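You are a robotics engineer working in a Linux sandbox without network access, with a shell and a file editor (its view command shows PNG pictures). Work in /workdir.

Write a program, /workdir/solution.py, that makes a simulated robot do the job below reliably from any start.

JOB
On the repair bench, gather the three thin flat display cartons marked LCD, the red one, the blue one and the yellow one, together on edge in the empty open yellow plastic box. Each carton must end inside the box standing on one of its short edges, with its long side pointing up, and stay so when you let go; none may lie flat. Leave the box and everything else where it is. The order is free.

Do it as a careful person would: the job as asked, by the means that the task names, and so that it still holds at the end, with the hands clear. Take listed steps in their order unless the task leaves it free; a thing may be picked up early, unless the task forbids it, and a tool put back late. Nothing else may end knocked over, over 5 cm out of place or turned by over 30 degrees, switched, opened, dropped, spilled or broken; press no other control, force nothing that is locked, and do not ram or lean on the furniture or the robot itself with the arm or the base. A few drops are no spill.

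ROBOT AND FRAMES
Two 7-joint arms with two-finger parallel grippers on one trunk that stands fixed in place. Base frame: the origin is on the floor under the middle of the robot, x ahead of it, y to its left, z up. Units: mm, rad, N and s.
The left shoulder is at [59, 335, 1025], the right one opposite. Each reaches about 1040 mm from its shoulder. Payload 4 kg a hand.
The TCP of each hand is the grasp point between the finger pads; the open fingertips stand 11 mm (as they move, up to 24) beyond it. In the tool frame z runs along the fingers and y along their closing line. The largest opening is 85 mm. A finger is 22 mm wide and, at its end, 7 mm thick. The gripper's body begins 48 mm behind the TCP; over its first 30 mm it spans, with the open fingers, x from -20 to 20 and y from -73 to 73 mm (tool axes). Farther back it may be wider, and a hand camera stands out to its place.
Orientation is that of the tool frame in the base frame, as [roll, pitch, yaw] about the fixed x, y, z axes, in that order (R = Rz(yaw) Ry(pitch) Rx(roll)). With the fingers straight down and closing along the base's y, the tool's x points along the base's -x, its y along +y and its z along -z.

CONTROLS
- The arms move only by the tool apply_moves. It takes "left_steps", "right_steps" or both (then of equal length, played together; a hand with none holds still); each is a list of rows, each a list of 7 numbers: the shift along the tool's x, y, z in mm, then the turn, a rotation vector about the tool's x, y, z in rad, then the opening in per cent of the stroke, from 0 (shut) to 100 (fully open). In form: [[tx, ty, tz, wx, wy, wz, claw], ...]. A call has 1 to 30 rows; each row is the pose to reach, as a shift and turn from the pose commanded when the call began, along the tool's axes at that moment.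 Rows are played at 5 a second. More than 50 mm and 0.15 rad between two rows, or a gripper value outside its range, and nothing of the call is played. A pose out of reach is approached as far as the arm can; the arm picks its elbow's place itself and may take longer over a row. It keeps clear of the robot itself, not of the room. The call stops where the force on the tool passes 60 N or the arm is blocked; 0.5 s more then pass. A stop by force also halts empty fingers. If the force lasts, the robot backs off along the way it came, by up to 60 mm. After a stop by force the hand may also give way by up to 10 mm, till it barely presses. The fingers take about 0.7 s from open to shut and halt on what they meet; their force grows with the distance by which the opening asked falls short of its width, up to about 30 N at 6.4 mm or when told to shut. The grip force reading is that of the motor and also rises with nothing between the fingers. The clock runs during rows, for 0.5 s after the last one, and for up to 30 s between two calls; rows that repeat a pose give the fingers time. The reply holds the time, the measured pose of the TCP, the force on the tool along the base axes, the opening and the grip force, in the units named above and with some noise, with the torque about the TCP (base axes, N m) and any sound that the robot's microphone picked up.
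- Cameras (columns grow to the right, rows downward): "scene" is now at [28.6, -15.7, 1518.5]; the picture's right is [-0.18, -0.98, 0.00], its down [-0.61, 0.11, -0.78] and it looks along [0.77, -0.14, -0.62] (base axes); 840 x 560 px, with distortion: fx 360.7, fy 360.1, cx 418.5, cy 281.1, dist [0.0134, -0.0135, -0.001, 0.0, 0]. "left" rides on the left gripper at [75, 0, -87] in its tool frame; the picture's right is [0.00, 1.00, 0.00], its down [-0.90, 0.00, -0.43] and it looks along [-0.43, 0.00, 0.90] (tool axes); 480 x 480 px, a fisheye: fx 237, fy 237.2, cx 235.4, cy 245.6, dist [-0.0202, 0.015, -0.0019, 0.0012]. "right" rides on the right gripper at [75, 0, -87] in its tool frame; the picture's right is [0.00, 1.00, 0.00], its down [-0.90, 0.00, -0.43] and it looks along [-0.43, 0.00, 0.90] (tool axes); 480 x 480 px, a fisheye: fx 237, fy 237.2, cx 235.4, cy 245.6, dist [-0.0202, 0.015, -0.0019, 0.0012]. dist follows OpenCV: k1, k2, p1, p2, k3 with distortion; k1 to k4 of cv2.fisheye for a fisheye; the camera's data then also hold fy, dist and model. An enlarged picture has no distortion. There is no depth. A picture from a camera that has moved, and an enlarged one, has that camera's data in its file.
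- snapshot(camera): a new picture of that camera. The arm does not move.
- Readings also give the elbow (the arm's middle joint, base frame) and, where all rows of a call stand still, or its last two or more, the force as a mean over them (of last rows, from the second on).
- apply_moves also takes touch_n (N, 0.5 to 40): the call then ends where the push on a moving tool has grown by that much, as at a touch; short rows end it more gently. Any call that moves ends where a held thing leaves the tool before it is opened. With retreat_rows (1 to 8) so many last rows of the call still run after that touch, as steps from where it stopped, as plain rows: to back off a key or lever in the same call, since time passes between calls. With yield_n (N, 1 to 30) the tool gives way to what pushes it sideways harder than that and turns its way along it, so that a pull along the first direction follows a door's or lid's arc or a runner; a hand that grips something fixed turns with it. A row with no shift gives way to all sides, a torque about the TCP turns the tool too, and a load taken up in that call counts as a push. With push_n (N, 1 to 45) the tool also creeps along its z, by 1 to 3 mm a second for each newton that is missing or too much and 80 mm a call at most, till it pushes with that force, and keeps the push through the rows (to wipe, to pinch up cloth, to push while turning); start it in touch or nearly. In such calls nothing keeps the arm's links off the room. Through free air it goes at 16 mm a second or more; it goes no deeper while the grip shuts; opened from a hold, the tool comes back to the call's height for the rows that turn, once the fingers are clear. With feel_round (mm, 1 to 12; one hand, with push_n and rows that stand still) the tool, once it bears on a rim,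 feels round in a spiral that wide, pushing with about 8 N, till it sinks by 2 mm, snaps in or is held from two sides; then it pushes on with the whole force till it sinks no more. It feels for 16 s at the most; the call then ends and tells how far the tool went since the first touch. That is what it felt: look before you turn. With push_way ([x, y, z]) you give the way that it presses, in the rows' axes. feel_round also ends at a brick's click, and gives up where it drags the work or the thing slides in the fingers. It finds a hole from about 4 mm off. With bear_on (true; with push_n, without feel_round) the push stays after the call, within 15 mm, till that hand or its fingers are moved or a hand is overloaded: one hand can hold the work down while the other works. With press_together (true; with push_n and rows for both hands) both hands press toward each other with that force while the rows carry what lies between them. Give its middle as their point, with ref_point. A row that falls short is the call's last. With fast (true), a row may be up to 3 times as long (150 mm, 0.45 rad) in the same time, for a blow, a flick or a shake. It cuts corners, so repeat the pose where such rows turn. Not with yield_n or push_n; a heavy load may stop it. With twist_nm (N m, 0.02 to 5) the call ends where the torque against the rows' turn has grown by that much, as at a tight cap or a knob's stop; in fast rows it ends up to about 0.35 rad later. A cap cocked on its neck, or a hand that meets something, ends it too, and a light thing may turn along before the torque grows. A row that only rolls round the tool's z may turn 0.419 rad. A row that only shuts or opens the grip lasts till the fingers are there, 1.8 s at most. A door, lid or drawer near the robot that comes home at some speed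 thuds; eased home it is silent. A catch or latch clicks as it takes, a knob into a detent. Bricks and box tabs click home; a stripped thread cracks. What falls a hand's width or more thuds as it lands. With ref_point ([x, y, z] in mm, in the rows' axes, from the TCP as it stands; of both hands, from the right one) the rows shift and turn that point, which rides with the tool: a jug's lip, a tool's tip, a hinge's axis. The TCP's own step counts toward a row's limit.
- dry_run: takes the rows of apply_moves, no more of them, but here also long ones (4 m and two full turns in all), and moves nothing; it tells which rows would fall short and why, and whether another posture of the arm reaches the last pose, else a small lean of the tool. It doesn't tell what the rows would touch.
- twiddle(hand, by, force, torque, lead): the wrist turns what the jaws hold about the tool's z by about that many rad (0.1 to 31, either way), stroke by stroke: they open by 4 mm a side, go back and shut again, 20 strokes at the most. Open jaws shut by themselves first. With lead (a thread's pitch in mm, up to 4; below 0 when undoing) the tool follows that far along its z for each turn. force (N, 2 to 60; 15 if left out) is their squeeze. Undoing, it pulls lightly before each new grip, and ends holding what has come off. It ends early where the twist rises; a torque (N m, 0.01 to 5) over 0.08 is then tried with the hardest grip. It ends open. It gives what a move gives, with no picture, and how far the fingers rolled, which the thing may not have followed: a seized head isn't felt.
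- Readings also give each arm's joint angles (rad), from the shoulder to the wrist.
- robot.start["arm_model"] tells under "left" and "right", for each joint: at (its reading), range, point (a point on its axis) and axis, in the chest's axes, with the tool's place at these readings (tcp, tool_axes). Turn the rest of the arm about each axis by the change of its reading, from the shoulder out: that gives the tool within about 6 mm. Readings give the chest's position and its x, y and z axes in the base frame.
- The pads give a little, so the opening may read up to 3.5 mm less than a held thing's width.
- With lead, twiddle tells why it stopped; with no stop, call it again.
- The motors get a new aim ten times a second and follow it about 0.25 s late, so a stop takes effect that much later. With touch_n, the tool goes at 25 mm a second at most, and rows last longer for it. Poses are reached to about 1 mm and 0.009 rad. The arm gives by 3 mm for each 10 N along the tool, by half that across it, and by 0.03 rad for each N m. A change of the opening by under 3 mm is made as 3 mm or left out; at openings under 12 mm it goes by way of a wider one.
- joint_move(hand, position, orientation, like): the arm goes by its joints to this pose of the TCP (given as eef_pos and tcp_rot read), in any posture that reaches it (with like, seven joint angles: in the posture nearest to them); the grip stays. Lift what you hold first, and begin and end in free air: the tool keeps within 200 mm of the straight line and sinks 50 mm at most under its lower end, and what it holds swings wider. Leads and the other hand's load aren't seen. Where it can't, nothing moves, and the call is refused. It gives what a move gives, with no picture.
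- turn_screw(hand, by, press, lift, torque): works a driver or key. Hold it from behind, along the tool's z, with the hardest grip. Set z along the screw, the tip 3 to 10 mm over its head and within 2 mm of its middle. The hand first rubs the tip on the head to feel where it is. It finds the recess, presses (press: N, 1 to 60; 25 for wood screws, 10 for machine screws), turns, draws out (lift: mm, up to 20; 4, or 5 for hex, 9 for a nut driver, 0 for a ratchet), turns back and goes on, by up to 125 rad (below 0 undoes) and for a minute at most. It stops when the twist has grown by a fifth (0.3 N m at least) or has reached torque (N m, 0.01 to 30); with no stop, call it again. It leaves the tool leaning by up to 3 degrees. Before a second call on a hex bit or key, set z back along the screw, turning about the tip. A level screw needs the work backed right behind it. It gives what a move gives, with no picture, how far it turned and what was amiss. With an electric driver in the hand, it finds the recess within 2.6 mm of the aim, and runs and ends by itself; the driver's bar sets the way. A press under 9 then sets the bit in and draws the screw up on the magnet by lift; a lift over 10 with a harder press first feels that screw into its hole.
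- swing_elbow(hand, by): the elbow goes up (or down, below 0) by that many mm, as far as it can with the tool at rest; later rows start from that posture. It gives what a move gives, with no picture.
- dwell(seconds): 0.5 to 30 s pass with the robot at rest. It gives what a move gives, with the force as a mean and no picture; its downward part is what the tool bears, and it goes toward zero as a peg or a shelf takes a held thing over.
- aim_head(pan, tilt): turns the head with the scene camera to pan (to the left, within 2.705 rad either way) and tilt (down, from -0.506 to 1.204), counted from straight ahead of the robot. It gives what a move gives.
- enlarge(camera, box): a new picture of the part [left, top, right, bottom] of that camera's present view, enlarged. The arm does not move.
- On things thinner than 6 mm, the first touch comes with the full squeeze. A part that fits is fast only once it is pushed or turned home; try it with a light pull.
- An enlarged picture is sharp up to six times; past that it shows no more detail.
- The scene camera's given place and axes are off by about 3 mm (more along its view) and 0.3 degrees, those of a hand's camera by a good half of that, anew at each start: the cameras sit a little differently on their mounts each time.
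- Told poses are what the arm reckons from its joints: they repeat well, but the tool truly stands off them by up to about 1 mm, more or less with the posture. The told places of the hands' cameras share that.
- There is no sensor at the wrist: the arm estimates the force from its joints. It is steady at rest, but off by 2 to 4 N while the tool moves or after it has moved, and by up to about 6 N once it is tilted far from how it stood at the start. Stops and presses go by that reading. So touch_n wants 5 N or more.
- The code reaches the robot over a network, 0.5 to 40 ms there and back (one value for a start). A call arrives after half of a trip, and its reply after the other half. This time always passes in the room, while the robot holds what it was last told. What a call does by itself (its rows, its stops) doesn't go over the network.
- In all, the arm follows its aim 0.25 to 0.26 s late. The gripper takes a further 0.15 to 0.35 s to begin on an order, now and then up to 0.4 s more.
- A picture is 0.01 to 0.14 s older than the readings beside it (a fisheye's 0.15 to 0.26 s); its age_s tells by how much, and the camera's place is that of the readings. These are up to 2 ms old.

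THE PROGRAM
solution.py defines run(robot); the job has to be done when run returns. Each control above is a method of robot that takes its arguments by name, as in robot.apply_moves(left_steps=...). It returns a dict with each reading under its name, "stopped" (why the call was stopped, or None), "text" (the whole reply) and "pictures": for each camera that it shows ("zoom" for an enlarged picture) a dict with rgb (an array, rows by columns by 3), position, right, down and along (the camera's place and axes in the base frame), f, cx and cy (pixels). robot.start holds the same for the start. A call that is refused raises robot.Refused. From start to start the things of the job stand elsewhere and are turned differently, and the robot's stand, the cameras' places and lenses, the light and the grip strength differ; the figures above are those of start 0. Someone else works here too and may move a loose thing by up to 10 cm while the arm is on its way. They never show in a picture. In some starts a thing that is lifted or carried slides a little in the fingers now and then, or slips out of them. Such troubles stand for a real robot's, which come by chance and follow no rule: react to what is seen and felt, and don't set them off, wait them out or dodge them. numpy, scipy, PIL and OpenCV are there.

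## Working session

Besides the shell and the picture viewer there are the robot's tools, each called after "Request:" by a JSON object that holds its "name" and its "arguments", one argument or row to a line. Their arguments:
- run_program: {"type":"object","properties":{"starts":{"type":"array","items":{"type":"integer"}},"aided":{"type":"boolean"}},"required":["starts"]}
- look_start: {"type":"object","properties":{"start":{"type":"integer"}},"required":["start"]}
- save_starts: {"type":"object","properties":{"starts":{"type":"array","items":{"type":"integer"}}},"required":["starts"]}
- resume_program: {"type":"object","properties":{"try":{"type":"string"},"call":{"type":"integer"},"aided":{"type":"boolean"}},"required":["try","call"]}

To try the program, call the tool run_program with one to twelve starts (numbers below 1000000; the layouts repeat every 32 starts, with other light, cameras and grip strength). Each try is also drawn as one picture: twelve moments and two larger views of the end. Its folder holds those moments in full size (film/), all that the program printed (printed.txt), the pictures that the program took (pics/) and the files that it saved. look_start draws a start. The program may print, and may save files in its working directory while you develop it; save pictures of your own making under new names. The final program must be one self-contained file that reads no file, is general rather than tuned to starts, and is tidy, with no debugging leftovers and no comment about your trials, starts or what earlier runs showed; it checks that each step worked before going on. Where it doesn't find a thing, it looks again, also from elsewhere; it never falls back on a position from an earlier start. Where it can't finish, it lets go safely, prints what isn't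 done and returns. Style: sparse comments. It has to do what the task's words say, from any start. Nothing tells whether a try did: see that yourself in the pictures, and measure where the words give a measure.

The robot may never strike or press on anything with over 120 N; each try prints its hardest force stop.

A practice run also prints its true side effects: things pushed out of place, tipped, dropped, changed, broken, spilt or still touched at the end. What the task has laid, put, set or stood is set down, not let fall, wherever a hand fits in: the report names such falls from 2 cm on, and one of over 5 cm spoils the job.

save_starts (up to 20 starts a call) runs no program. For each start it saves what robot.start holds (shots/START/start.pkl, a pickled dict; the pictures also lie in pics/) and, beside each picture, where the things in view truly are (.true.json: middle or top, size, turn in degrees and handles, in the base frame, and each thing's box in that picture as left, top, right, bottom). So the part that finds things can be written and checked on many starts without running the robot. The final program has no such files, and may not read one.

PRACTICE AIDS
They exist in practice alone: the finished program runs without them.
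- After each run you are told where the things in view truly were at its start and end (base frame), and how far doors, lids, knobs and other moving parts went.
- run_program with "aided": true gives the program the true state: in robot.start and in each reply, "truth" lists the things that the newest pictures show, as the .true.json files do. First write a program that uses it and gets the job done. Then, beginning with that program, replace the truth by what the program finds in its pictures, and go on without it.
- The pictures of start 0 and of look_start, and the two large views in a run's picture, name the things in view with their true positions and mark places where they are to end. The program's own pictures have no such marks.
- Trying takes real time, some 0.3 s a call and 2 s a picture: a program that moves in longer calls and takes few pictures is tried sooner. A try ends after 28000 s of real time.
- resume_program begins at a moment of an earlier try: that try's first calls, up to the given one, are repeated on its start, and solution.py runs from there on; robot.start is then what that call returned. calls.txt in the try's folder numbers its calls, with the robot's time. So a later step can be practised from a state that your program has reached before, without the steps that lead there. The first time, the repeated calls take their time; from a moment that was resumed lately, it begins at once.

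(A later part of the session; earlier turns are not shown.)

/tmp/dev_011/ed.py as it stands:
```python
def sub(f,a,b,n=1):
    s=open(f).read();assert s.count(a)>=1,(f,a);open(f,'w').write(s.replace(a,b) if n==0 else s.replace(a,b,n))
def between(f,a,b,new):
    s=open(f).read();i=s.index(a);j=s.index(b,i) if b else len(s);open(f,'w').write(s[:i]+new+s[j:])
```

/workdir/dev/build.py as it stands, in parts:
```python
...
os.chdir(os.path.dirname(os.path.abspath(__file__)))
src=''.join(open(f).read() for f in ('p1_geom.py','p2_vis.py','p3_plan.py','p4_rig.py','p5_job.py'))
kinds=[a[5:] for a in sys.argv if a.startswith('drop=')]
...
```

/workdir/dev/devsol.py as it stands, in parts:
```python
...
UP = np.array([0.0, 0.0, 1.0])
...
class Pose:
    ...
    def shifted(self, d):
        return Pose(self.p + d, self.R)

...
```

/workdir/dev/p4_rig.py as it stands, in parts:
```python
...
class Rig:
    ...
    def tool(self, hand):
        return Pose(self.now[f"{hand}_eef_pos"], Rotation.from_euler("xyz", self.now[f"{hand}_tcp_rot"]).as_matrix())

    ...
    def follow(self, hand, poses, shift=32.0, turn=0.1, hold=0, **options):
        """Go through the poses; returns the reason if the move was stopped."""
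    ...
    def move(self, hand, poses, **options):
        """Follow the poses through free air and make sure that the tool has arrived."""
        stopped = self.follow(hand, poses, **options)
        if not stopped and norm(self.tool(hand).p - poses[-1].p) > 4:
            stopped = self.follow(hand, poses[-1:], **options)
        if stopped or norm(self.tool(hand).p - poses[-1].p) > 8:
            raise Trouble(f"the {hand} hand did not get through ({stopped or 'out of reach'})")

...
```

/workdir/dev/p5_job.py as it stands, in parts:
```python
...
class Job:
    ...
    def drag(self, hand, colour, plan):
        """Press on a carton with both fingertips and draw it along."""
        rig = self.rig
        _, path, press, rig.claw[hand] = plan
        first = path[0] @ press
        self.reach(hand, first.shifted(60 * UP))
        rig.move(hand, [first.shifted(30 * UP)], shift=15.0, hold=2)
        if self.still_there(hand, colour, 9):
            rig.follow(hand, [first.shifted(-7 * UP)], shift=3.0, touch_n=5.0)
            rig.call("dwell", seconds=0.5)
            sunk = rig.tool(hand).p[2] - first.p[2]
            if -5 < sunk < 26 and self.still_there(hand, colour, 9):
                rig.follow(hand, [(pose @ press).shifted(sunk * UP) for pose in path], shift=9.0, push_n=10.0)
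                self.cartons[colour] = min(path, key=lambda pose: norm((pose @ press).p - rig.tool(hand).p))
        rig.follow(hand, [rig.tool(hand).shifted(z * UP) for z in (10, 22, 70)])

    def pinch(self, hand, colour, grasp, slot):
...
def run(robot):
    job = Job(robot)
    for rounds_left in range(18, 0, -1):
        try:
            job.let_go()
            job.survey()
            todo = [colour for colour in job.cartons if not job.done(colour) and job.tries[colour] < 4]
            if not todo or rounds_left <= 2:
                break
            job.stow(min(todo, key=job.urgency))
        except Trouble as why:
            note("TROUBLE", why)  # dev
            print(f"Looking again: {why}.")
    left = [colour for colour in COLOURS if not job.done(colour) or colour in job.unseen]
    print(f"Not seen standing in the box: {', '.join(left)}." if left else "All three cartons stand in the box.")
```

```bash
cd /workdir/dev; sed -n 110,249p p1_geom.py; cat p3_plan.py
```

```text
    """Signed distance of each point from the nearest of the (pose, half size) cuboids."""
    best = np.full(points.shape[:-1], 1e4)
    for pose, half in solids:
        d = np.abs((points - pose.p) @ pose.R) - half
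        best = np.minimum(best, norm(np.maximum(d, 0)) + np.minimum(d.max(-1), 0))
    return best


def box_walls(box):
    walls = []
    for axis, sign in itertools.product((0, 1), (-1, 1)):
        half = BOX.copy()
        half[axis] = BOX_WALL / 2
        walls.append((box.shifted(sign * (BOX[axis] - BOX_WALL / 2) * box.R[:, axis]), half))
    return walls


# ---------------------------------------------------------------- the robot's shape

def fingertip(opening):
    """How far the fingertips stand beyond the TCP."""
    return np.sqrt(57.5 ** 2 - (37 - (STROKE - opening) / 2) ** 2) - 33


@functools.lru_cache(maxsize=None)
def hand_spheres(opening):
    """Spheres (x, y, z, radius) that cover gripper, camera and wrist, in the tool frame."""
    tip, pad = fingertip(opening), opening / 2
    joint = np.array([pad + 26, tip - 51])
    knuckle = np.array([60 + 2 * opening / STROKE, -68 - 20 * (opening / STROKE) ** 2])
    finger = [(x, pad + 3.5, tip - z, 4) for x in (-7.5, 7.5) for z in (3.5, 13, 23, 33)]
    finger += [(0, pad + 7, tip - z, 7) for z in (12, 22, 32)] + [(0, pad + 16, tip - 48, 9)]
    finger += [(x, pad + 8, tip - 45, 8) for x in (-11, 11)]
    finger += [(x, *(joint + t * (knuckle - joint)), 8) for x in (-6, 6) for t in (0, 0.33, 0.66, 1)]
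    finger += [(x, (pad + 21) / 2, -55, 11) for x in (-10, 10)]
    spheres = [(x, s * y, z, r) for x, y, z, r in finger for s in (-1, 1)]
    spheres += [(0, y, -80, 24) for y in (-20, 0, 20)] + [(0, 0, -118, 42)]
    spheres += [(0, 0, -z, 48) for z in (160, 200, 240, 275, 310)]
    spheres += [(-40, y, z, 17) for y in (-8, 8) for z in (-92, -112)]
    spheres += [(80, 0, -100, 24), (52, 0, -115, 14)] + [(56, y, -152, 22) for y in (-30, 0, 30)]
    return np.array(spheres, float)


def hand_gap(tools, opening, solids):
    """The least distance between the hand at these poses and the solids."""
    spheres = hand_spheres(opening)
    return (distance(np.array([t.apply(spheres[:, :3]) for t in tools]), solids) - spheres[:, 3]).min()


def shoulder(hand):
    return np.array([60.0, 330.0 * SIDE[hand], 1025.0])


def posture(hand, tool, swivel):
    """Joint angles for a tool pose, with the elbow swung outward by swivel; None if too far."""
    side = SIDE[hand]
    d = tool.p - HAND * tool.R[:, 2] - shoulder(hand)
    span = norm(d)
    if not 200 < span < UPPER_ARM + FOREARM - 2:
        return None
    e = d / span
    above = UP - e * e[2]
    above /= norm(above)
    outward = side * np.array([above[1] * e[2] - above[2] * e[1], above[2] * e[0] - above[0] * e[2],
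                               above[0] * e[1] - above[1] * e[0]])
    along = (UPPER_ARM ** 2 - FOREARM ** 2 + span ** 2) / (2 * span)
    elbow = along * e + np.sqrt(UPPER_ARM ** 2 - along ** 2) * (
        np.cos(swivel) * above + np.sin(swivel) * outward)
    q1, q2 = np.arctan2(elbow[1], elbow[0]), np.arccos(elbow[2] / UPPER_ARM)
    M = rot_z(q1) @ rot_y(q2)
    f = M.T @ (d - elbow) / FOREARM
    q3, q4 = np.arctan2(f[1], f[0]), np.arccos(f[2])
    N = (M @ rot_z(q3) @ rot_y(q4)).T @ tool.R * [-1, -1, 1]
    q5, q6 = np.arctan2(N[1, 2], N[0, 2]), np.arccos(np.clip(N[2, 2], -1, 1))
    q7 = np.arctan2(N[2, 1], -N[2, 0])
    if abs(q5) > np.pi / 2:
        q5, q6, q7 = q5 - np.pi * np.sign(q5), -q6, q7 - np.pi * np.sign(q7)
    return np.array([-q1 * side, q2, q3 * side, q4, q5 * side, q6, q7 * side])


def flipped(q):
    """The other wrist posture that gives the same tool pose."""
    return np.r_[q[:4], q[4] - np.pi * np.sign(q[4]), -q[5], q[6] - np.pi * np.sign(q[6])]


def chain(hand, q):
    """The tool's pose at these joint angles, and each joint's axis and place."""
    side = SIDE[hand]
    R, p, axes, places = np.eye(3), shoulder(hand), [], []
    for i, (sense, link) in enumerate(zip((-side, 1, side, 1, side, 1, side), (0, 0, UPPER_ARM, 0, FOREARM, 0, HAND))):
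        R = R @ (rot_y if i % 2 else rot_z)(sense * q[i])
        axes.append(sense * R[:, 1 if i % 2 else 2])
        places.append(p)
        p = p + link * R[:, 2]
    return Pose(p, R * [-1, -1, 1]), np.array(axes), np.array(places)


def tool_at(hand, q):
    return chain(hand, q)[0]


def track(hand, q, tools):
    """The postures that the arm takes along these tool poses, moving its joints least."""
    postures = [q]
    for goal in tools:
        for _ in range(2):
            tool, axes, places = chain(hand, q)
            J = np.hstack([np.cross(axes, tool.p - places) / 1000, axes]).T
            miss = np.r_[(goal.p - tool.p) / 1000, rotvec(goal.R @ tool.R.T)]
            q = q + J.T @ np.linalg.solve(J @ J.T + 1e-5 * np.eye(6), miss)
        postures.append(q)
    return np.array(postures)


def joint_room(q):
    return np.minimum(q - Q_LOW, Q_HIGH - q).min()


def best_posture(hand, tools):
    """The joints' room to their limits over these poses, and the posture at the first."""
    best = (-9.0, -9.0, None)
    for swivel in (0.2, -0.2, 0.6, -0.6, 0.95):
        qs = [posture(hand, tool, swivel) for tool in tools]
        if any(q is None for q in qs):
            break
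        room = joint_room(np.array(qs))
        merit = min(room, 0.5) - 0.1 * abs(swivel - 0.2)
        if merit > best[0]:
            best = (merit, room, qs[0])
        if room > 0.5:
            break
    return best[1:]


def wrist_span(hand, tool):
    return norm(tool.p - HAND * tool.R[:, 2] - shoulder(hand))


def joint_path(hand, start, end):
    return [tool_at(hand, q) for q in np.linspace(start, end, 25)]


# ---------------------------------------------------------------- planning

RIM = edge_samples((10, 18, 2))[0] * CARTON
SLOT_HEIGHT = BENCH_Z + BOX_FLOOR + CARTON[1]
REST_ON_BENCH = 25.0  # how far inside the edge the middle of an overhanging carton stays
TURN_PER_MM = 0.0055  # the fastest turn that a carton follows under the widest fingers
PINCH_OPENING, RELEASE_OPENING, PULL_OPENING = 48.0, 33.0, 14.0
INSETS = ((21, 35), (21, 30), (20, 24), (17, 18))  # of the pads' middle from a carton's corner
OVER_RIM = 100.0


def is_flat(pose):
    return abs(pose.R[2, 2]) > 0.95


def is_upright(pose):
    return abs(pose.R[2, 1]) > 0.97


def lies_flat(pose):
    return abs(pose.R[2, 2]) > 0.99999 and pose.p[2] < BENCH_Z + CARTON[2] + 1


def top_face(pose):
    """Which of a carton's axes points up most, and its upward direction."""
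    k = int(np.abs(pose.R[2]).argmax())
    return k, pose.R[:, k] * np.sign(pose.R[2, k])


def settled(pose, box):
    """A carton's pose set square on the bench or the box's floor, if it is nearly so."""
    k, normal = top_face(pose)
    height = BENCH_Z + CARTON[k] + BOX_FLOOR * over_box(pose.p, box)
    if normal[2] < 0.998 or abs(pose.p[2] - height) > 8:
        return pose
    return Pose([*pose.p[:2], height], rot(np.cross(normal, UP)) @ pose.R)


def over_box(point, box):
    return distance(np.r_[point[:2], box.p[2]], [(box, BOX)]) < 0


def stood_up(pose, height):
    """A nearly upright carton's pose made quite upright, at this height."""
    return Pose([*pose.p[:2], height], rot_z(np.arctan2(pose.R[1, 0], pose.R[0, 0])) @ UPRIGHT)


def corner_grip(tilt, inset):
    """The tool in the frame of a carton (x ahead, y up) that it holds by the near top corner."""
    ahead, up = np.eye(3)[:2]
    R = tool_frame(ahead, up, tilt)
    return Pose((inset[0] - CARTON[0]) * ahead + (CARTON[1] - inset[1]) * up - 5 * R[:, 2], R)


def backed(tool, by):
    return tool.shifted(-by * tool.R[:, 2])


def plan_outlook(hand, spot, solids, away):
    """A tool pose from which the hand's camera looks at a spot as steeply as the arm allows."""
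    toward = spot - shoulder(hand)
    ahead = heading(np.arctan2(toward[1], toward[0]))
    for extra, tilt in itertools.product((0, 40, 80, 150, 250), np.radians(np.arange(25, 86, 5))):
        R = tool_frame(ahead, UP, tilt)
        tool = Pose(spot - R @ ((away + extra) * LENS_AXES[2] + LENS), R)
        if wrist_span(hand, tool) < 690 and hand_gap([tool], STROKE, solids) > 40:
            return tool
    raise Trouble("a place on the bench is out of reach")


def pad_inset(grip):
    return (CARTON - np.abs(backed(grip, -5).p))[:2]


def grip_depth(grip):
    """How far the hand has to go back for its fingers to be well clear of the carton."""
    return 14 + fingertip(PINCH_OPENING) + (grip.p - CARTON * [-1, 1, 0]) @ grip.R[:, 2]


class Grasp:
    def __init__(self, cost, carton, grip):
        self.cost, self.carton, self.grip = cost, carton, grip


def plan_grasp(hand, carton, edge, slot, solids):
    """The best pinch at a free corner that also reaches the slot, or None."""
    if is_flat(carton) and edge.inv().apply(carton.p)[0] < 12:
        return None
    neighbours = [(pose, half) for pose, half in solids if half is CARTON]
    best = None
    for flip, degrees in itertools.product(((1, 1, 1), (-1, 1, -1), (1, -1, -1), (-1, -1, 1)), (48, 56, 64, 72)):
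        turned = Pose(carton.p, carton.R * flip)
        tilt = np.radians(degrees)
        grip = corner_grip(tilt, INSETS[1])
        span = wrist_span(hand, (slot @ grip).shifted(OVER_RIM * UP))
        if span > 712 or (turned @ grip).R[0, 2] < 0.25:
            continue
        for inset in INSETS:
            grip = corner_grip(tilt, inset)
            tool = turned @ grip
            ready = backed(tool, grip_depth(grip))
            way = [backed(tool, -3), backed(tool, 30), ready] + [ready.shifted(z * UP) for z in (40, 80, 130)]
            gap = min(hand_gap(way, PINCH_OPENING, solids), hand_gap(way[2:], PINCH_OPENING, [(carton, CARTON)]) + 3)
            if gap < 5:
                continue
            room, _ = best_posture(hand, [tool, ready, ready.shifted(170 * UP)])
            if room < 0.12 or abs(ready.p[1] - HAND * ready.R[1, 2]) > 740:
                break
            cost = (0.07 * (INSETS[0][1] - inset[1]) + 0.06 * max(10 - gap, 0) + 5 * max(0.28 - room, 0)
                    + 0.02 * abs(degrees - 56) + 0.02 * max(span - 680, 0)
                    + 0.12 * max(12 - hand_gap([slot @ grip], RELEASE_OPENING, neighbours), 0))
            if best is None or cost < best.cost:
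                best = Grasp(cost, turned, grip)
            if gap > 10:
                break
    return best


def plan_posture(hand, start, stops):
    """The posture at start from which the arm follows the stops most easily, and its merit."""
    way = [start]
    for stop in stops:
        way += way[-1].steps_to(stop, 40, 0.12)
    best = (-1e9, None)
    for swivel in (0.2, -0.2, 0.6, -0.6):
        q = posture(hand, start, swivel)
        for first in () if q is None else (q, flipped(q)):
            qs = track(hand, first, way)
            rates = np.abs(np.diff(qs, axis=0)).max(1)
            merit = min(joint_room(qs), 0.45) - 0.5 * rates.max() - 0.02 * rates.sum() - 0.08 * abs(swivel - 0.2)
            if merit > best[0]:
                best = (merit, first)
    return best


def plan_press(hand, path, spread, edge, solids):
    """Tool pose in the carton's frame and opening with which both fingertips can draw it along."""
    middle = path[len(path) // 2]
    toward = middle.p - shoulder(hand)
    poses = path[::3] + path[-1:]
    best = (1e9, None, None)
    for swing, inward, aside in itertools.product(np.radians(np.arange(-60, 61, 15)), (14, 0), (0, -10, 10)):
        ahead = heading(np.arctan2(toward[1], toward[0]) + swing)
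        across = np.cross(UP, ahead)
        offset = middle.R.T @ (inward * edge.R[:, 0] + aside * across)
        limit = (CARTON[:2] - 11 - np.abs(offset[:2])) / (np.abs(middle.R.T @ across)[:2] + 1e-6)
        opening = float(min(STROKE, np.floor(2 * limit.min() - 7), max(2 * spread + 3, 46)))
        if opening < max(2 * spread - 7, 24):
            continue
        for tilt in np.radians(np.arange(20, 61, 5)):
            R = tool_frame(ahead, UP, tilt)
            tip = middle.apply(offset) + CARTON[2] * UP
            press = middle.inv() @ Pose(tip - R @ [-11, 0, fingertip(opening)], R)
            tools = [pose @ press for pose in poses]
            above = [tools[0].shifted(60 * UP), tools[-1].shifted(60 * UP)]
            if max(wrist_span(hand, t) for t in tools + above) < 705:
                gap = hand_gap(tools + above, opening, solids)
                cost = (0.6 * abs(swing) + tilt + 0.03 * (abs(aside) - inward) + 0.15 * max(16 - gap, 0)
                        + 0.02 * max(2 * spread + 3 - opening, 0))
                if gap > 5 and cost < best[0] and best_posture(hand, tools[::2])[0] > 0.15:
                    best = (cost, press, opening)
                break
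    return best[1:]


def drag_path(carton, stops, turn):
    corners = np.array([carton.p, *stops])
    run = np.r_[0, np.cumsum(norm(np.diff(corners, axis=0)))]
    s = np.linspace(0, run[-1], int(run[-1] / 7) + 2)
    points = np.column_stack([np.interp(s, run, corners[:, i]) for i in range(3)])
    return [Pose(p, rot_z(turn * t / run[-1]) @ carton.R) for p, t in zip(points, s)], run[-1]


def plan_drag(hand, carton, edge, slot, bench, others, clutter):
    """Cost, carton poses on the way to the edge, tool pose on the carton and opening; or None."""
    depth, along = edge.inv().apply(carton.p)[:2]
    clutter = clutter[norm(clutter - carton.p) < 260]

    def at(x, y):
        return edge.apply(np.array([x, along + y, carton.p[2] - BENCH_Z]))

    def gaps(path):
        known = distance(np.array([pose.apply(RIM) for pose in path]), others).min(1)
        return known, np.array([distance(clutter, [(pose, CARTON)]).min(initial=99) for pose in path])

    start, start_clutter = (g[0] for g in gaps([carton]))
    options = []
    for aside, turn in itertools.product((0, -20, 20, -45, 45, -75, 75, -110, 110), np.arange(-4, 5) * 0.16):
        end = at(REST_ON_BENCH, aside)
        goal = Pose(end, rot_z(turn) @ carton.R)
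        if gaps([goal])[0][0] < 5:
            continue
        grasp = plan_grasp(hand, goal.shifted(4 * edge.R[:, 0]), edge, slot, bench + others)
        if grasp is None:
            continue
        deep = max(depth, 45)
        detours = [[at(deep, aside)]] if aside else []
        detours += [[at(deep + x, aside / 2 + y)] for x, y in ((35, 0), (0, -45), (0, 45), (60, 0))]
        for via in [[]] + detours:
            path, length = drag_path(carton, via + [end], turn)
            spread = 46 * abs(turn) / (TURN_PER_MM * length)
            if spread <= 46:
                cost = grasp.cost + 0.006 * length + 0.8 * abs(turn) + 0.3 * len(via) + 0.01 * spread
                options.append((cost, path, spread))
    options.sort(key=lambda option: option[0])
    best = None
    for cost, path, spread in options:
        if best is not None and cost > best[0]:
            break
        gap, gap_clutter = (g.min() for g in gaps(path[1:]))
        if gap < min(start - 1, 5):
            continue
        cost += 0.12 * max(min(start, 16) - gap, 0) + 0.1 * max(min(start_clutter, 15) - gap_clutter, 0)
        if best is None or cost < best[0]:
            press, opening = plan_press(hand, path, spread, edge, others)
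            if press is not None:
                best = (cost, path, press, opening)
    return best


def plan_pull(hand, carton, edge, box, others):
    """Like plan_drag, but a short pull for a carton that is far off, propped up or on a long edge."""
    k, normal = top_face(carton)
    if k == 1 or normal[2] < 0.7 or over_box(carton.p, box):
        return None
    face = np.maximum(CARTON - 24, 0) * (np.arange(3) != k)
    offsets = np.unique(np.array(list(itertools.product(np.linspace(-1, 1, 5), repeat=3))) * face, axis=0)
    start = distance(carton.apply(RIM), others).min()
    options = []
    for way in map(heading, np.arange(16) * np.pi / 8):
        path = [carton.shifted(s * way) for s in range(0, 71, 7)]
        gaps = distance(np.array([pose.apply(RIM) for pose in path[1:]]), others).min(1)
        depth = edge.inv().apply(path[-1].p)[0]
        if depth < 60 or gaps.min() < min(start - 1, 5) or (k == 0 and abs(way @ carton.R[:, 2]) < 0.9):
            continue
        cost = 0.012 * abs(depth - 100) + 0.004 * abs(path[-1].p[1] - 280 * SIDE[hand]) - 0.03 * min(gaps[-1], 40)
        for offset in offsets @ carton.R.T:
            lever = 0.02 * abs(np.cross(offset, way)[2]) + 0.01 * abs(offset @ way - 10) + 0.04 * offset[2]
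            options.append((cost + lever, path, carton.p + CARTON[k] * normal + offset))
    for cost, path, tip in sorted(options, key=lambda option: option[0]):
        toward = tip - shoulder(hand)
        for tilt, swing in itertools.product(np.radians((25, 35, 45, 55, 62)), (0, -0.5, 0.5)):
            R = tool_frame(heading(np.arctan2(toward[1], toward[0]) + swing), UP, tilt)
            press = carton.inv() @ Pose(tip - R @ [-11, 0, fingertip(PULL_OPENING)], R)
            tools = [(pose @ press).shifted(z * UP) for pose in path[::5] for z in (0, 60)]
            if max(wrist_span(hand, t) for t in tools) < 712 and hand_gap(tools, PULL_OPENING, others) > 5:
                return cost, path, press, PULL_OPENING
    return None


def plan_slots(box, stood, hands, grip=None):
    """Places for the cartons that these hands will bring, with the most room for the fingers."""
    low_grip = grip or corner_grip(np.radians(64), INSETS[1])
    grip = grip or corner_grip(np.radians(56), INSETS[1])
    spheres = hand_spheres(RELEASE_OPENING)
    spheres = spheres[spheres[:, 2] > -90]
    body = np.vstack([grip.apply(spheres[:, :3]), RIM[RIM[:, 1] > 84]])
    radius = np.r_[spheres[:, 3], np.full(len(body) - len(spheres), 6.0)]
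    grid = np.array(list(itertools.product(np.linspace(-1, 1, 5), repeat=2)))
    there = [(pose, CARTON) for pose in stood]

    def crowding(gap):
        return np.exp(-np.minimum(gap, 30) / 5.0)

    best = (-1e9, None)
    for azimuth in np.radians(np.arange(-28, 29, 3.5)):
        R = rot_z(azimuth) @ UPRIGHT
        room = BOX[:2] - BOX_WALL - np.abs(box.R.T @ R)[:2] @ CARTON
        local = np.vstack([grid * (room - margin) for margin in (10, 14, 19)])
        places = box.apply(np.column_stack([local, np.zeros(len(local))])) * [1, 1, 0] + SLOT_HEIGHT * UP
        points = places[:, None] + body @ R.T
        wrists = places + R @ backed(low_grip, HAND).p + OVER_RIM * UP
        leftward = -places @ R[:, 2]
        alone = crowding((room - np.abs(local)).min(1) - 1)
        alone += crowding((distance(points, there) - radius).min(1))
        alone += crowding(distance(places[:, None] + RIM @ R.T, there).min(1) + 5)
        after = np.array([crowding((distance(points, [(Pose(p, R), CARTON)]) - radius).min(1)) for p in places])
        total = np.zeros(())
        for k, hand in enumerate(hands):
            # a carton should not have to pass over one that stands already
            crossed = sum(SIDE[hand] * (leftward + pose.p @ R[:, 2]) < 0 for pose in stood)
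            pair = after + 0.4 * (SIDE[hand] * (leftward - leftward[:, None]) < 0)
            total = total[..., None] + alone + 0.4 * crossed + np.exp((norm(wrists - shoulder(hand)) - 720) / 8)
            for j in range(k):
                total = total + pair.reshape([len(pair) if i in (j, k) else 1 for i in range(k + 1)])
        pick = np.unravel_index(total.argmin(), total.shape)
        merit = -5 * np.log(total[pick]) - 5 * abs(azimuth + 0.1)
        if merit > best[0]:
            best = (merit, [Pose(places[i], R) for i in pick])
    return best[1]


def plan_route(stops, pivot, spheres, solids, over, aside, step):
    """Tool poses through the stops, raised to pass over a solid wherever the spheres come near it."""
    about = Pose(pivot, np.eye(3))
    marks = [stop @ about for stop in stops]
    way = marks[:1]
    for mark in marks[1:]:
        way += way[-1].steps_to(mark, step, step / 330)
    way = [pose @ about.inv() for pose in way]
    points = np.array([tool.apply(spheres[:, :3]) for tool in way])
    lift = np.zeros(len(way))
    for pose, half in solids:
        beside = distance(points * [1, 1, 0] + pose.p[2] * UP, [(pose, half)]) - spheres[:, 3]
        need = pose.p[2] + np.abs(pose.R[2]) @ half + over + spheres[:, 3] - points[..., 2]
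        lift = np.maximum(lift, np.where(beside < aside, need, 0).max(1))
    heights = np.array([tool.p[2] for tool in way])
    apart_by = np.abs(np.arange(len(way))[:, None] - np.arange(len(way)))
    lift = (heights + lift - step * np.maximum(apart_by - 0.5, 0)).max(1) - heights
    lift[0], lift[-1] = (v if v > step / 2 + 1 else 0 for v in (lift[0], lift[-1]))
    return [tool.shifted(z * UP) for tool, z in zip(way, lift)]
```

```bash
cd /workdir/dev; cat > /tmp/e.py <<'E'
exec(open('ed.py').read())
f='p5_job.py'
sub(f,'''        rig.follow(hand, [rig.tool(hand).shifted(z * UP) for z in (10, 22, 70)])
''','''        away = [rig.tool(hand).shifted(z * UP) for z in (10, 22, 70)]
        if rig.follow(hand, away):
            rig.move(hand, away[-1:])
''')
sub(f,'except Trouble as why:','except (Trouble, ValueError) as why:')
E
python3 /tmp/e.py; cd ..; python3 dev/build.py; python3 -c "import solution"; cat dev/build.py
```

```text
built 1499 lines
import sys,os
os.chdir(os.path.dirname(os.path.abspath(__file__)))
src=''.join(open(f).read() for f in ('p1_geom.py','p2_vis.py','p3_plan.py','p4_rig.py','p5_job.py'))
kinds=[a[5:] for a in sys.argv if a.startswith('drop=')]
dev=src+(open('p8_drop.py').read().replace('KINDS',repr(list(kinds[0]))) if kinds else '')+open('p9_dev.py').read()
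final=''.join(l for l in src.splitlines(True) if not l.rstrip().endswith('# dev'))
open('devsol.py','w').write(dev)
open('../solution.py','w').write(final if 'final' in sys.argv else dev)
compile(final,'final','exec');compile(dev,'dev','exec')
print('built',len(final.splitlines()),'lines')
```

Request:
{"name": "run_program", "arguments": {
  "starts": [2,32,33,35,36,37,38,39,41,42,43,44],
  "aided": true
}}

```text
start 2: the program ran to its end; ended at 301 s after 194 calls; force stops 0; side effects: none; picture: runs/014_start2/film.png
truly, at the start (base frame, mm): display carton middle [789.0, 157.0, 812.0], turned -97.0 degrees; dead cell box top [864.0, -77.0, 804.0], turned -115.0 degrees; display carton middle [806.0, -421.0, 812.0], turned 30.0 degrees; display carton middle [856.0, 328.0, 812.0], turned 19.0 degrees
truly, at the end (base frame, mm): display carton middle [879.0, -84.0, 889.0], turned 156.0 degrees; dead cell box top [864.0, -77.0, 804.0], turned -115.0 degrees; display carton middle [807.0, -101.0, 889.0], turned -25.0 degrees; display carton middle [851.0, -20.0, 889.0], turned -25.0 degrees
truly, parts that move: tool drawer slides from 0 (shut) to 340 (open) mm: 0 at the start, 0 to 0 on the way, 0 at the end; tare key slides from 0 (shut) to 2 (open) mm: -0 at the start, -0 to -0 on the way, -0 at the end; right cupboard door turns from 0 (shut) to 100 (open) degrees: 0 at the start, 0 to 0 on the way, 0 at the end; display drawer slides from 0 (shut) to 340 (open) mm: 0 at the start, 0 to 0 on the way, 0 at the end
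All three cartons stand in the box.
calls 194 real 484 s

start 32: the program ran to its end; ended at 301 s after 201 calls; force stops 0; side effects: none; picture: runs/014_start32/film.png
truly, at the start (base frame, mm): display carton middle [827.0, 148.0, 812.0], turned -111.0 degrees; dead cell box top [854.0, -45.0, 804.0], turned 71.0 degrees; display carton middle [904.0, -350.0, 812.0], turned 66.0 degrees; display carton middle [886.0, 446.0, 812.0], turned -19.0 degrees
truly, at the end (base frame, mm): display carton middle [870.0, -50.0, 889.0], turned 162.0 degrees; dead cell box top [854.0, -45.0, 804.0], turned 71.0 degrees; display carton middle [803.0, -76.0, 889.0], turned -17.0 degrees; display carton middle [834.0, 11.0, 889.0], turned -18.0 degrees
truly, parts that move: tool drawer slides from 0 (shut) to 340 (open) mm: 0 at the start, 0 to 0 on the way, 0 at the end; left cupboard door turns from 0 (shut) to 100 (open) degrees: 0 at the start, 0 to 0 on the way, 0 at the end; tare key slides from 0 (shut) to 2 (open) mm: -0 at the start, -0 to -0 on the way, -0 at the end; multimeter dial turns from 0 (shut) to 60 (open) degrees: 0 at the start, 0 to 0 on the way, 0 at the end; display drawer slides from 0 (shut) to 340 (open) mm: 0 at the start, 0 to 0 on the way, 0 at the end
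All three cartons stand in the box.
calls 201 real 495 s

start 33: the program ran to its end; ended at 484 s after 320 calls; force stops 0; side effects: none; picture: runs/014_start33/film.png
truly, at the start (base frame, mm): display carton middle [780.0, 200.0, 812.0], turned -90.0 degrees; dead cell box top [762.0, 8.0, 804.0], turned -98.0 degrees; display carton middle [799.0, -277.0, 812.0], turned 39.0 degrees; display carton middle [839.0, 344.0, 812.0], turned 57.0 degrees; used-battery box middle [762.0, 8.0, 835.0], turned -98.0 degrees
truly, at the end (base frame, mm): display carton middle [807.0, 155.0, 848.0], turned -8.0 degrees; dead cell box top [762.0, 6.0, 804.0], turned -98.0 degrees; display carton middle [793.0, -44.0, 889.0], turned -7.0 degrees; display carton middle [761.0, 9.0, 889.0], turned -7.0 degrees
truly, parts that move: tool drawer slides from 0 (shut) to 340 (open) mm: 0 at the start, 0 to 0 on the way, 0 at the end; tare key slides from 0 (shut) to 2 (open) mm: -0 at the start, -0 to -0 on the way, -0 at the end; right cupboard door turns from 0 (shut) to 100 (open) degrees: 0 at the start, 0 to 0 on the way, 0 at the end; left cupboard door turns from 0 (shut) to 100 (open) degrees: 0 at the start, 0 to 0 on the way, 0 at the end; display drawer slides from 0 (shut) to 340 (open) mm: 0 at the start, 0 to 0 on the way, 0 at the end
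Looking again: the red carton has slipped out.
Looking again: the red carton is no longer where it was.
Looking again: the red carton is no longer where it was.
Looking again: the red carton is no longer where it was.
Looking again: the red carton is no longer where it was.
Not seen standing in the box: red.
calls 320 real 759 s

start 35: the program ran to its end; ended at 313 s after 207 calls; force stops 0; side effects: none; picture: runs/014_start35/film.png
truly, at the start (base frame, mm): display carton middle [900.0, 182.0, 812.0], turned 168.0 degrees; dead cell box top [848.0, -93.0, 804.0], turned 96.0 degrees; display carton middle [775.0, -421.0, 812.0], turned 92.0 degrees; display carton middle [873.0, 415.0, 812.0], turned 105.0 degrees
truly, at the end (base frame, mm): display carton middle [866.0, -90.0, 889.0], turned -173.0 degrees; dead cell box top [848.0, -93.0, 804.0], turned 96.0 degrees; display carton middle [821.0, -140.0, 889.0], turned -173.0 degrees; display carton middle [809.0, -50.0, 889.0], turned -173.0 degrees
truly, parts that move: tool drawer slides from 0 (shut) to 340 (open) mm: 0 at the start, 0 to 0 on the way, 0 at the end; display drawer slides from 0 (shut) to 340 (open) mm: 0 at the start, 0 to 0 on the way, 0 at the end; tare key slides from 0 (shut) to 2 (open) mm: -0 at the start, -0 to -0 on the way, -0 at the end; left cupboard door turns from 0 (shut) to 100 (open) degrees: 0 at the start, 0 to 0 on the way, 0 at the end; multimeter dial turns from 0 (shut) to 60 (open) degrees: 0 at the start, 0 to 0 on the way, 0 at the end
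All three cartons stand in the box.
calls 207 real 510 s

start 36: the program ran to its end; ended at 384 s after 261 calls; force stops 0; side effects: none; picture: runs/014_start36/film.png
truly, at the start (base frame, mm): display carton middle [862.0, 158.0, 812.0], turned 1.0 degrees; dead cell box top [844.0, -48.0, 804.0], turned -76.0 degrees; display carton middle [809.0, -324.0, 812.0], turned -155.0 degrees; display carton middle [861.0, 382.0, 812.0], turned 59.0 degrees
truly, at the end (base frame, mm): display carton middle [866.0, -42.0, 889.0], turned 14.0 degrees; dead cell box top [844.0, -48.0, 804.0], turned -76.0 degrees; display carton middle [822.0, -101.0, 889.0], turned -166.0 degrees; display carton middle [799.0, -12.0, 889.0], turned 14.0 degrees
truly, parts that move: tool drawer slides from 0 (shut) to 340 (open) mm: 0 at the start, 0 to 0 on the way, 0 at the end; right cupboard door turns from 0 (shut) to 100 (open) degrees: 0 at the start, 0 to 0 on the way, 0 at the end; left cupboard door turns from 0 (shut) to 100 (open) degrees: 0 at the start, 0 to 0 on the way, 0 at the end; multimeter dial turns from 0 (shut) to 60 (open) degrees: 0 at the start, 0 to 0 on the way, 0 at the end; display drawer slides from 0 (shut) to 340 (open) mm: 0 at the start, 0 to 0 on the way, 0 at the end
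Looking again: the red carton has slipped out.
All three cartons stand in the box.
calls 261 real 593 s

start 37: the program ran to its end; ended at 288 s after 198 calls; force stops 0; side effects: none; picture: runs/014_start37/film.png
truly, at the start (base frame, mm): display carton middle [940.0, 80.0, 812.0], turned -86.0 degrees; dead cell box top [866.0, -120.0, 804.0], turned 72.0 degrees; display carton middle [923.0, -349.0, 812.0], turned 49.0 degrees; display carton middle [816.0, 321.0, 812.0], turned 149.0 degrees
truly, at the end (base frame, mm): display carton middle [884.0, -125.0, 889.0], turned -18.0 degrees; dead cell box top [866.0, -120.0, 804.0], turned 72.0 degrees; display carton middle [819.0, -151.0, 889.0], turned -17.0 degrees; display carton middle [850.0, -60.0, 889.0], turned 162.0 degrees
truly, parts that move: tool drawer slides from 0 (shut) to 340 (open) mm: 0 at the start, 0 to 0 on the way, 0 at the end; left cupboard door turns from 0 (shut) to 100 (open) degrees: 0 at the start, 0 to 0 on the way, 0 at the end; display drawer slides from 0 (shut) to 340 (open) mm: 0 at the start, 0 to 0 on the way, 0 at the end
All three cartons stand in the box.
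calls 198 real 474 s

start 38: the program ran to its end; ended at 312 s after 212 calls; force stops 0; side effects: none; picture: runs/014_start38/film.png
truly, at the start (base frame, mm): display carton middle [830.0, 150.0, 812.0], turned -90.0 degrees; dead cell box top [833.0, -51.0, 804.0], turned -153.0 degrees; display carton middle [849.0, -327.0, 812.0], turned -1.0 degrees; display carton middle [766.0, 340.0, 812.0], turned -20.0 degrees
truly, at the end (base frame, mm): display carton middle [847.0, -42.0, 889.0], turned 14.0 degrees; dead cell box top [833.0, -51.0, 804.0], turned -153.0 degrees; display carton middle [846.0, -115.0, 889.0], turned 25.0 degrees; display carton middle [788.0, 0.0, 889.0], turned 25.0 degrees
truly, parts that move: tool drawer slides from 0 (shut) to 340 (open) mm: 0 at the start, 0 to 0 on the way, 0 at the end; left cupboard door turns from 0 (shut) to 100 (open) degrees: 0 at the start, 0 to 0 on the way, 0 at the end; display drawer slides from 0 (shut) to 340 (open) mm: 0 at the start, 0 to 0 on the way, 0 at the end
All three cartons stand in the box.
calls 212 real 508 s

start 39: the program ran to its end; ended at 313 s after 208 calls; force stops 0; side effects: none; picture: runs/014_start39/film.png
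truly, at the start (base frame, mm): display carton middle [898.0, 178.0, 812.0], turned -81.0 degrees; dead cell box top [833.0, -60.0, 804.0], turned -82.0 degrees; display carton middle [886.0, -333.0, 812.0], turned 170.0 degrees; display carton middle [799.0, 342.0, 812.0], turned 24.0 degrees; used-battery box middle [833.0, -60.0, 835.0], turned -82.0 degrees
truly, at the end (base frame, mm): display carton middle [847.0, -57.0, 889.0], turned 7.0 degrees; dead cell box top [833.0, -60.0, 804.0], turned -82.0 degrees; display carton middle [803.0, -106.0, 889.0], turned -173.0 degrees; display carton middle [791.0, -18.0, 889.0], turned 7.0 degrees
truly, parts that move: tool drawer slides from 0 (shut) to 340 (open) mm: 0 at the start, 0 to 0 on the way, 0 at the end; left cupboard door turns from 0 (shut) to 100 (open) degrees: 0 at the start, 0 to 0 on the way, 0 at the end; display drawer slides from 0 (shut) to 340 (open) mm: 0 at the start, 0 to 0 on the way, 0 at the end
All three cartons stand in the box.
calls 208 real 508 s

start 41: the program ran to its end; ended at 282 s after 193 calls; force stops 0; side effects: none; picture: runs/014_start41/film.png
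truly, at the start (base frame, mm): display carton middle [849.0, 116.0, 812.0], turned 100.0 degrees; dead cell box top [806.0, -60.0, 804.0], turned -2.0 degrees; display carton middle [830.0, -320.0, 812.0], turned 50.0 degrees; display carton middle [843.0, 353.0, 812.0], turned -68.0 degrees; used-battery box middle [806.0, -60.0, 835.0], turned -2.0 degrees
truly, at the end (base frame, mm): display carton middle [816.0, -59.0, 889.0], turned 176.0 degrees; dead cell box top [806.0, -60.0, 804.0], turned -2.0 degrees; display carton middle [787.0, -120.0, 889.0], turned -3.0 degrees; display carton middle [794.0, 8.0, 889.0], turned -3.0 degrees
truly, parts that move: tool drawer slides from 0 (shut) to 340 (open) mm: 0 at the start, 0 to 0 on the way, 0 at the end; left cupboard door turns from 0 (shut) to 100 (open) degrees: 0 at the start, 0 to 0 on the way, 0 at the end; tare key slides from 0 (shut) to 2 (open) mm: -0 at the start, -0 to -0 on the way, -0 at the end; multimeter dial turns from 0 (shut) to 60 (open) degrees: 0 at the start, 0 to 0 on the way, 0 at the end; display drawer slides from 0 (shut) to 340 (open) mm: 0 at the start, 0 to 0 on the way, 0 at the end
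All three cartons stand in the box.
calls 193 real 482 s

start 42: the program ran to its end; ended at 295 s after 194 calls; force stops 0; side effects: none; picture: runs/014_start42/film.png
truly, at the start (base frame, mm): display carton middle [870.0, 158.0, 812.0], turned -97.0 degrees; dead cell box top [803.0, -75.0, 804.0], turned -101.0 degrees; display carton middle [830.0, -366.0, 812.0], turned -12.0 degrees; display carton middle [833.0, 320.0, 812.0], turned -27.0 degrees; used-battery box middle [803.0, -75.0, 835.0], turned -101.0 degrees
truly, at the end (base frame, mm): display carton middle [820.0, -77.0, 889.0], turned 170.0 degrees; dead cell box top [803.0, -75.0, 804.0], turned -101.0 degrees; display carton middle [759.0, -113.0, 889.0], turned -11.0 degrees; display carton middle [777.0, -23.0, 889.0], turned -11.0 degrees
truly, parts that move: tool drawer slides from 0 (shut) to 340 (open) mm: 0 at the start, 0 to 0 on the way, 0 at the end; tare key slides from 0 (shut) to 2 (open) mm: -0 at the start, -0 to -0 on the way, -0 at the end; left cupboard door turns from 0 (shut) to 100 (open) degrees: 0 at the start, 0 to 0 on the way, 0 at the end; display drawer slides from 0 (shut) to 340 (open) mm: 0 at the start, 0 to 0 on the way, 0 at the end
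All three cartons stand in the box.
calls 194 real 487 s

start 43: the program ran to its end; ended at 303 s after 209 calls; force stops 0; side effects: none; picture: runs/014_start43/film.png
truly, at the start (base frame, mm): display carton middle [722.0, 153.0, 812.0], turned 50.0 degrees; dead cell box top [745.0, -46.0, 804.0], turned 98.0 degrees; display carton middle [842.0, -317.0, 812.0], turned 56.0 degrees; display carton middle [774.0, 408.0, 812.0], turned -139.0 degrees; used-battery box middle [745.0, -46.0, 835.0], turned 98.0 degrees
truly, at the end (base frame, mm): display carton middle [766.0, -40.0, 889.0], turned 7.0 degrees; dead cell box top [745.0, -46.0, 804.0], turned 98.0 degrees; display carton middle [718.0, -92.0, 889.0], turned 7.0 degrees; display carton middle [704.0, -5.0, 889.0], turned -173.0 degrees
truly, parts that move: tare key slides from 0 (shut) to 2 (open) mm: -0 at the start, -0 to -0 on the way, -0 at the end; right cupboard door turns from 0 (shut) to 100 (open) degrees: 0 at the start, 0 to 0 on the way, 0 at the end; left cupboard door turns from 0 (shut) to 100 (open) degrees: 0 at the start, 0 to 0 on the way, 0 at the end; tool drawer slides from 0 (shut) to 340 (open) mm: 0 at the start, 0 to 0 on the way, 0 at the end; multimeter dial turns from 0 (shut) to 60 (open) degrees: 0 at the start, 0 to 0 on the way, 0 at the end; display drawer slides from 0 (shut) to 340 (open) mm: 0 at the start, 0 to 0 on the way, 0 at the end
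All three cartons stand in the box.
calls 209 real 520 s

start 44: the program ran to its end; ended at 316 s after 220 calls; force stops 0; side effects: none; picture: runs/014_start44/film.png
truly, at the start (base frame, mm): display carton middle [774.0, 158.0, 812.0], turned 173.0 degrees; dead cell box top [784.0, -72.0, 804.0], turned 113.0 degrees; display carton middle [745.0, -413.0, 812.0], turned 60.0 degrees; display carton middle [755.0, 361.0, 812.0], turned -138.0 degrees; used-battery box middle [784.0, -72.0, 835.0], turned 113.0 degrees
truly, at the end (base frame, mm): display carton middle [800.0, -65.0, 889.0], turned -159.0 degrees; display carton middle [767.0, -128.0, 889.0], turned 21.0 degrees; display carton middle [731.0, -45.0, 889.0], turned -155.0 degrees
truly, parts that move: tool drawer slides from 0 (shut) to 340 (open) mm: 0 at the start, 0 to 0 on the way, 0 at the end; multimeter dial turns from 0 (shut) to 60 (open) degrees: 0 at the start, 0 to 0 on the way, 0 at the end; tare key slides from 0 (shut) to 2 (open) mm: -0 at the start, -0 to -0 on the way, -0 at the end; left cupboard door turns from 0 (shut) to 100 (open) degrees: 0 at the start, 0 to 0 on the way, 0 at the end; right cupboard door turns from 0 (shut) to 100 (open) degrees: 0 at the start, 0 to 0 on the way, 0 at the end; display drawer slides from 0 (shut) to 340 (open) mm: 0 at the start, 0 to 0 on the way, 0 at the end
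All three cartons stand in the box.
calls 220 real 515 s
```

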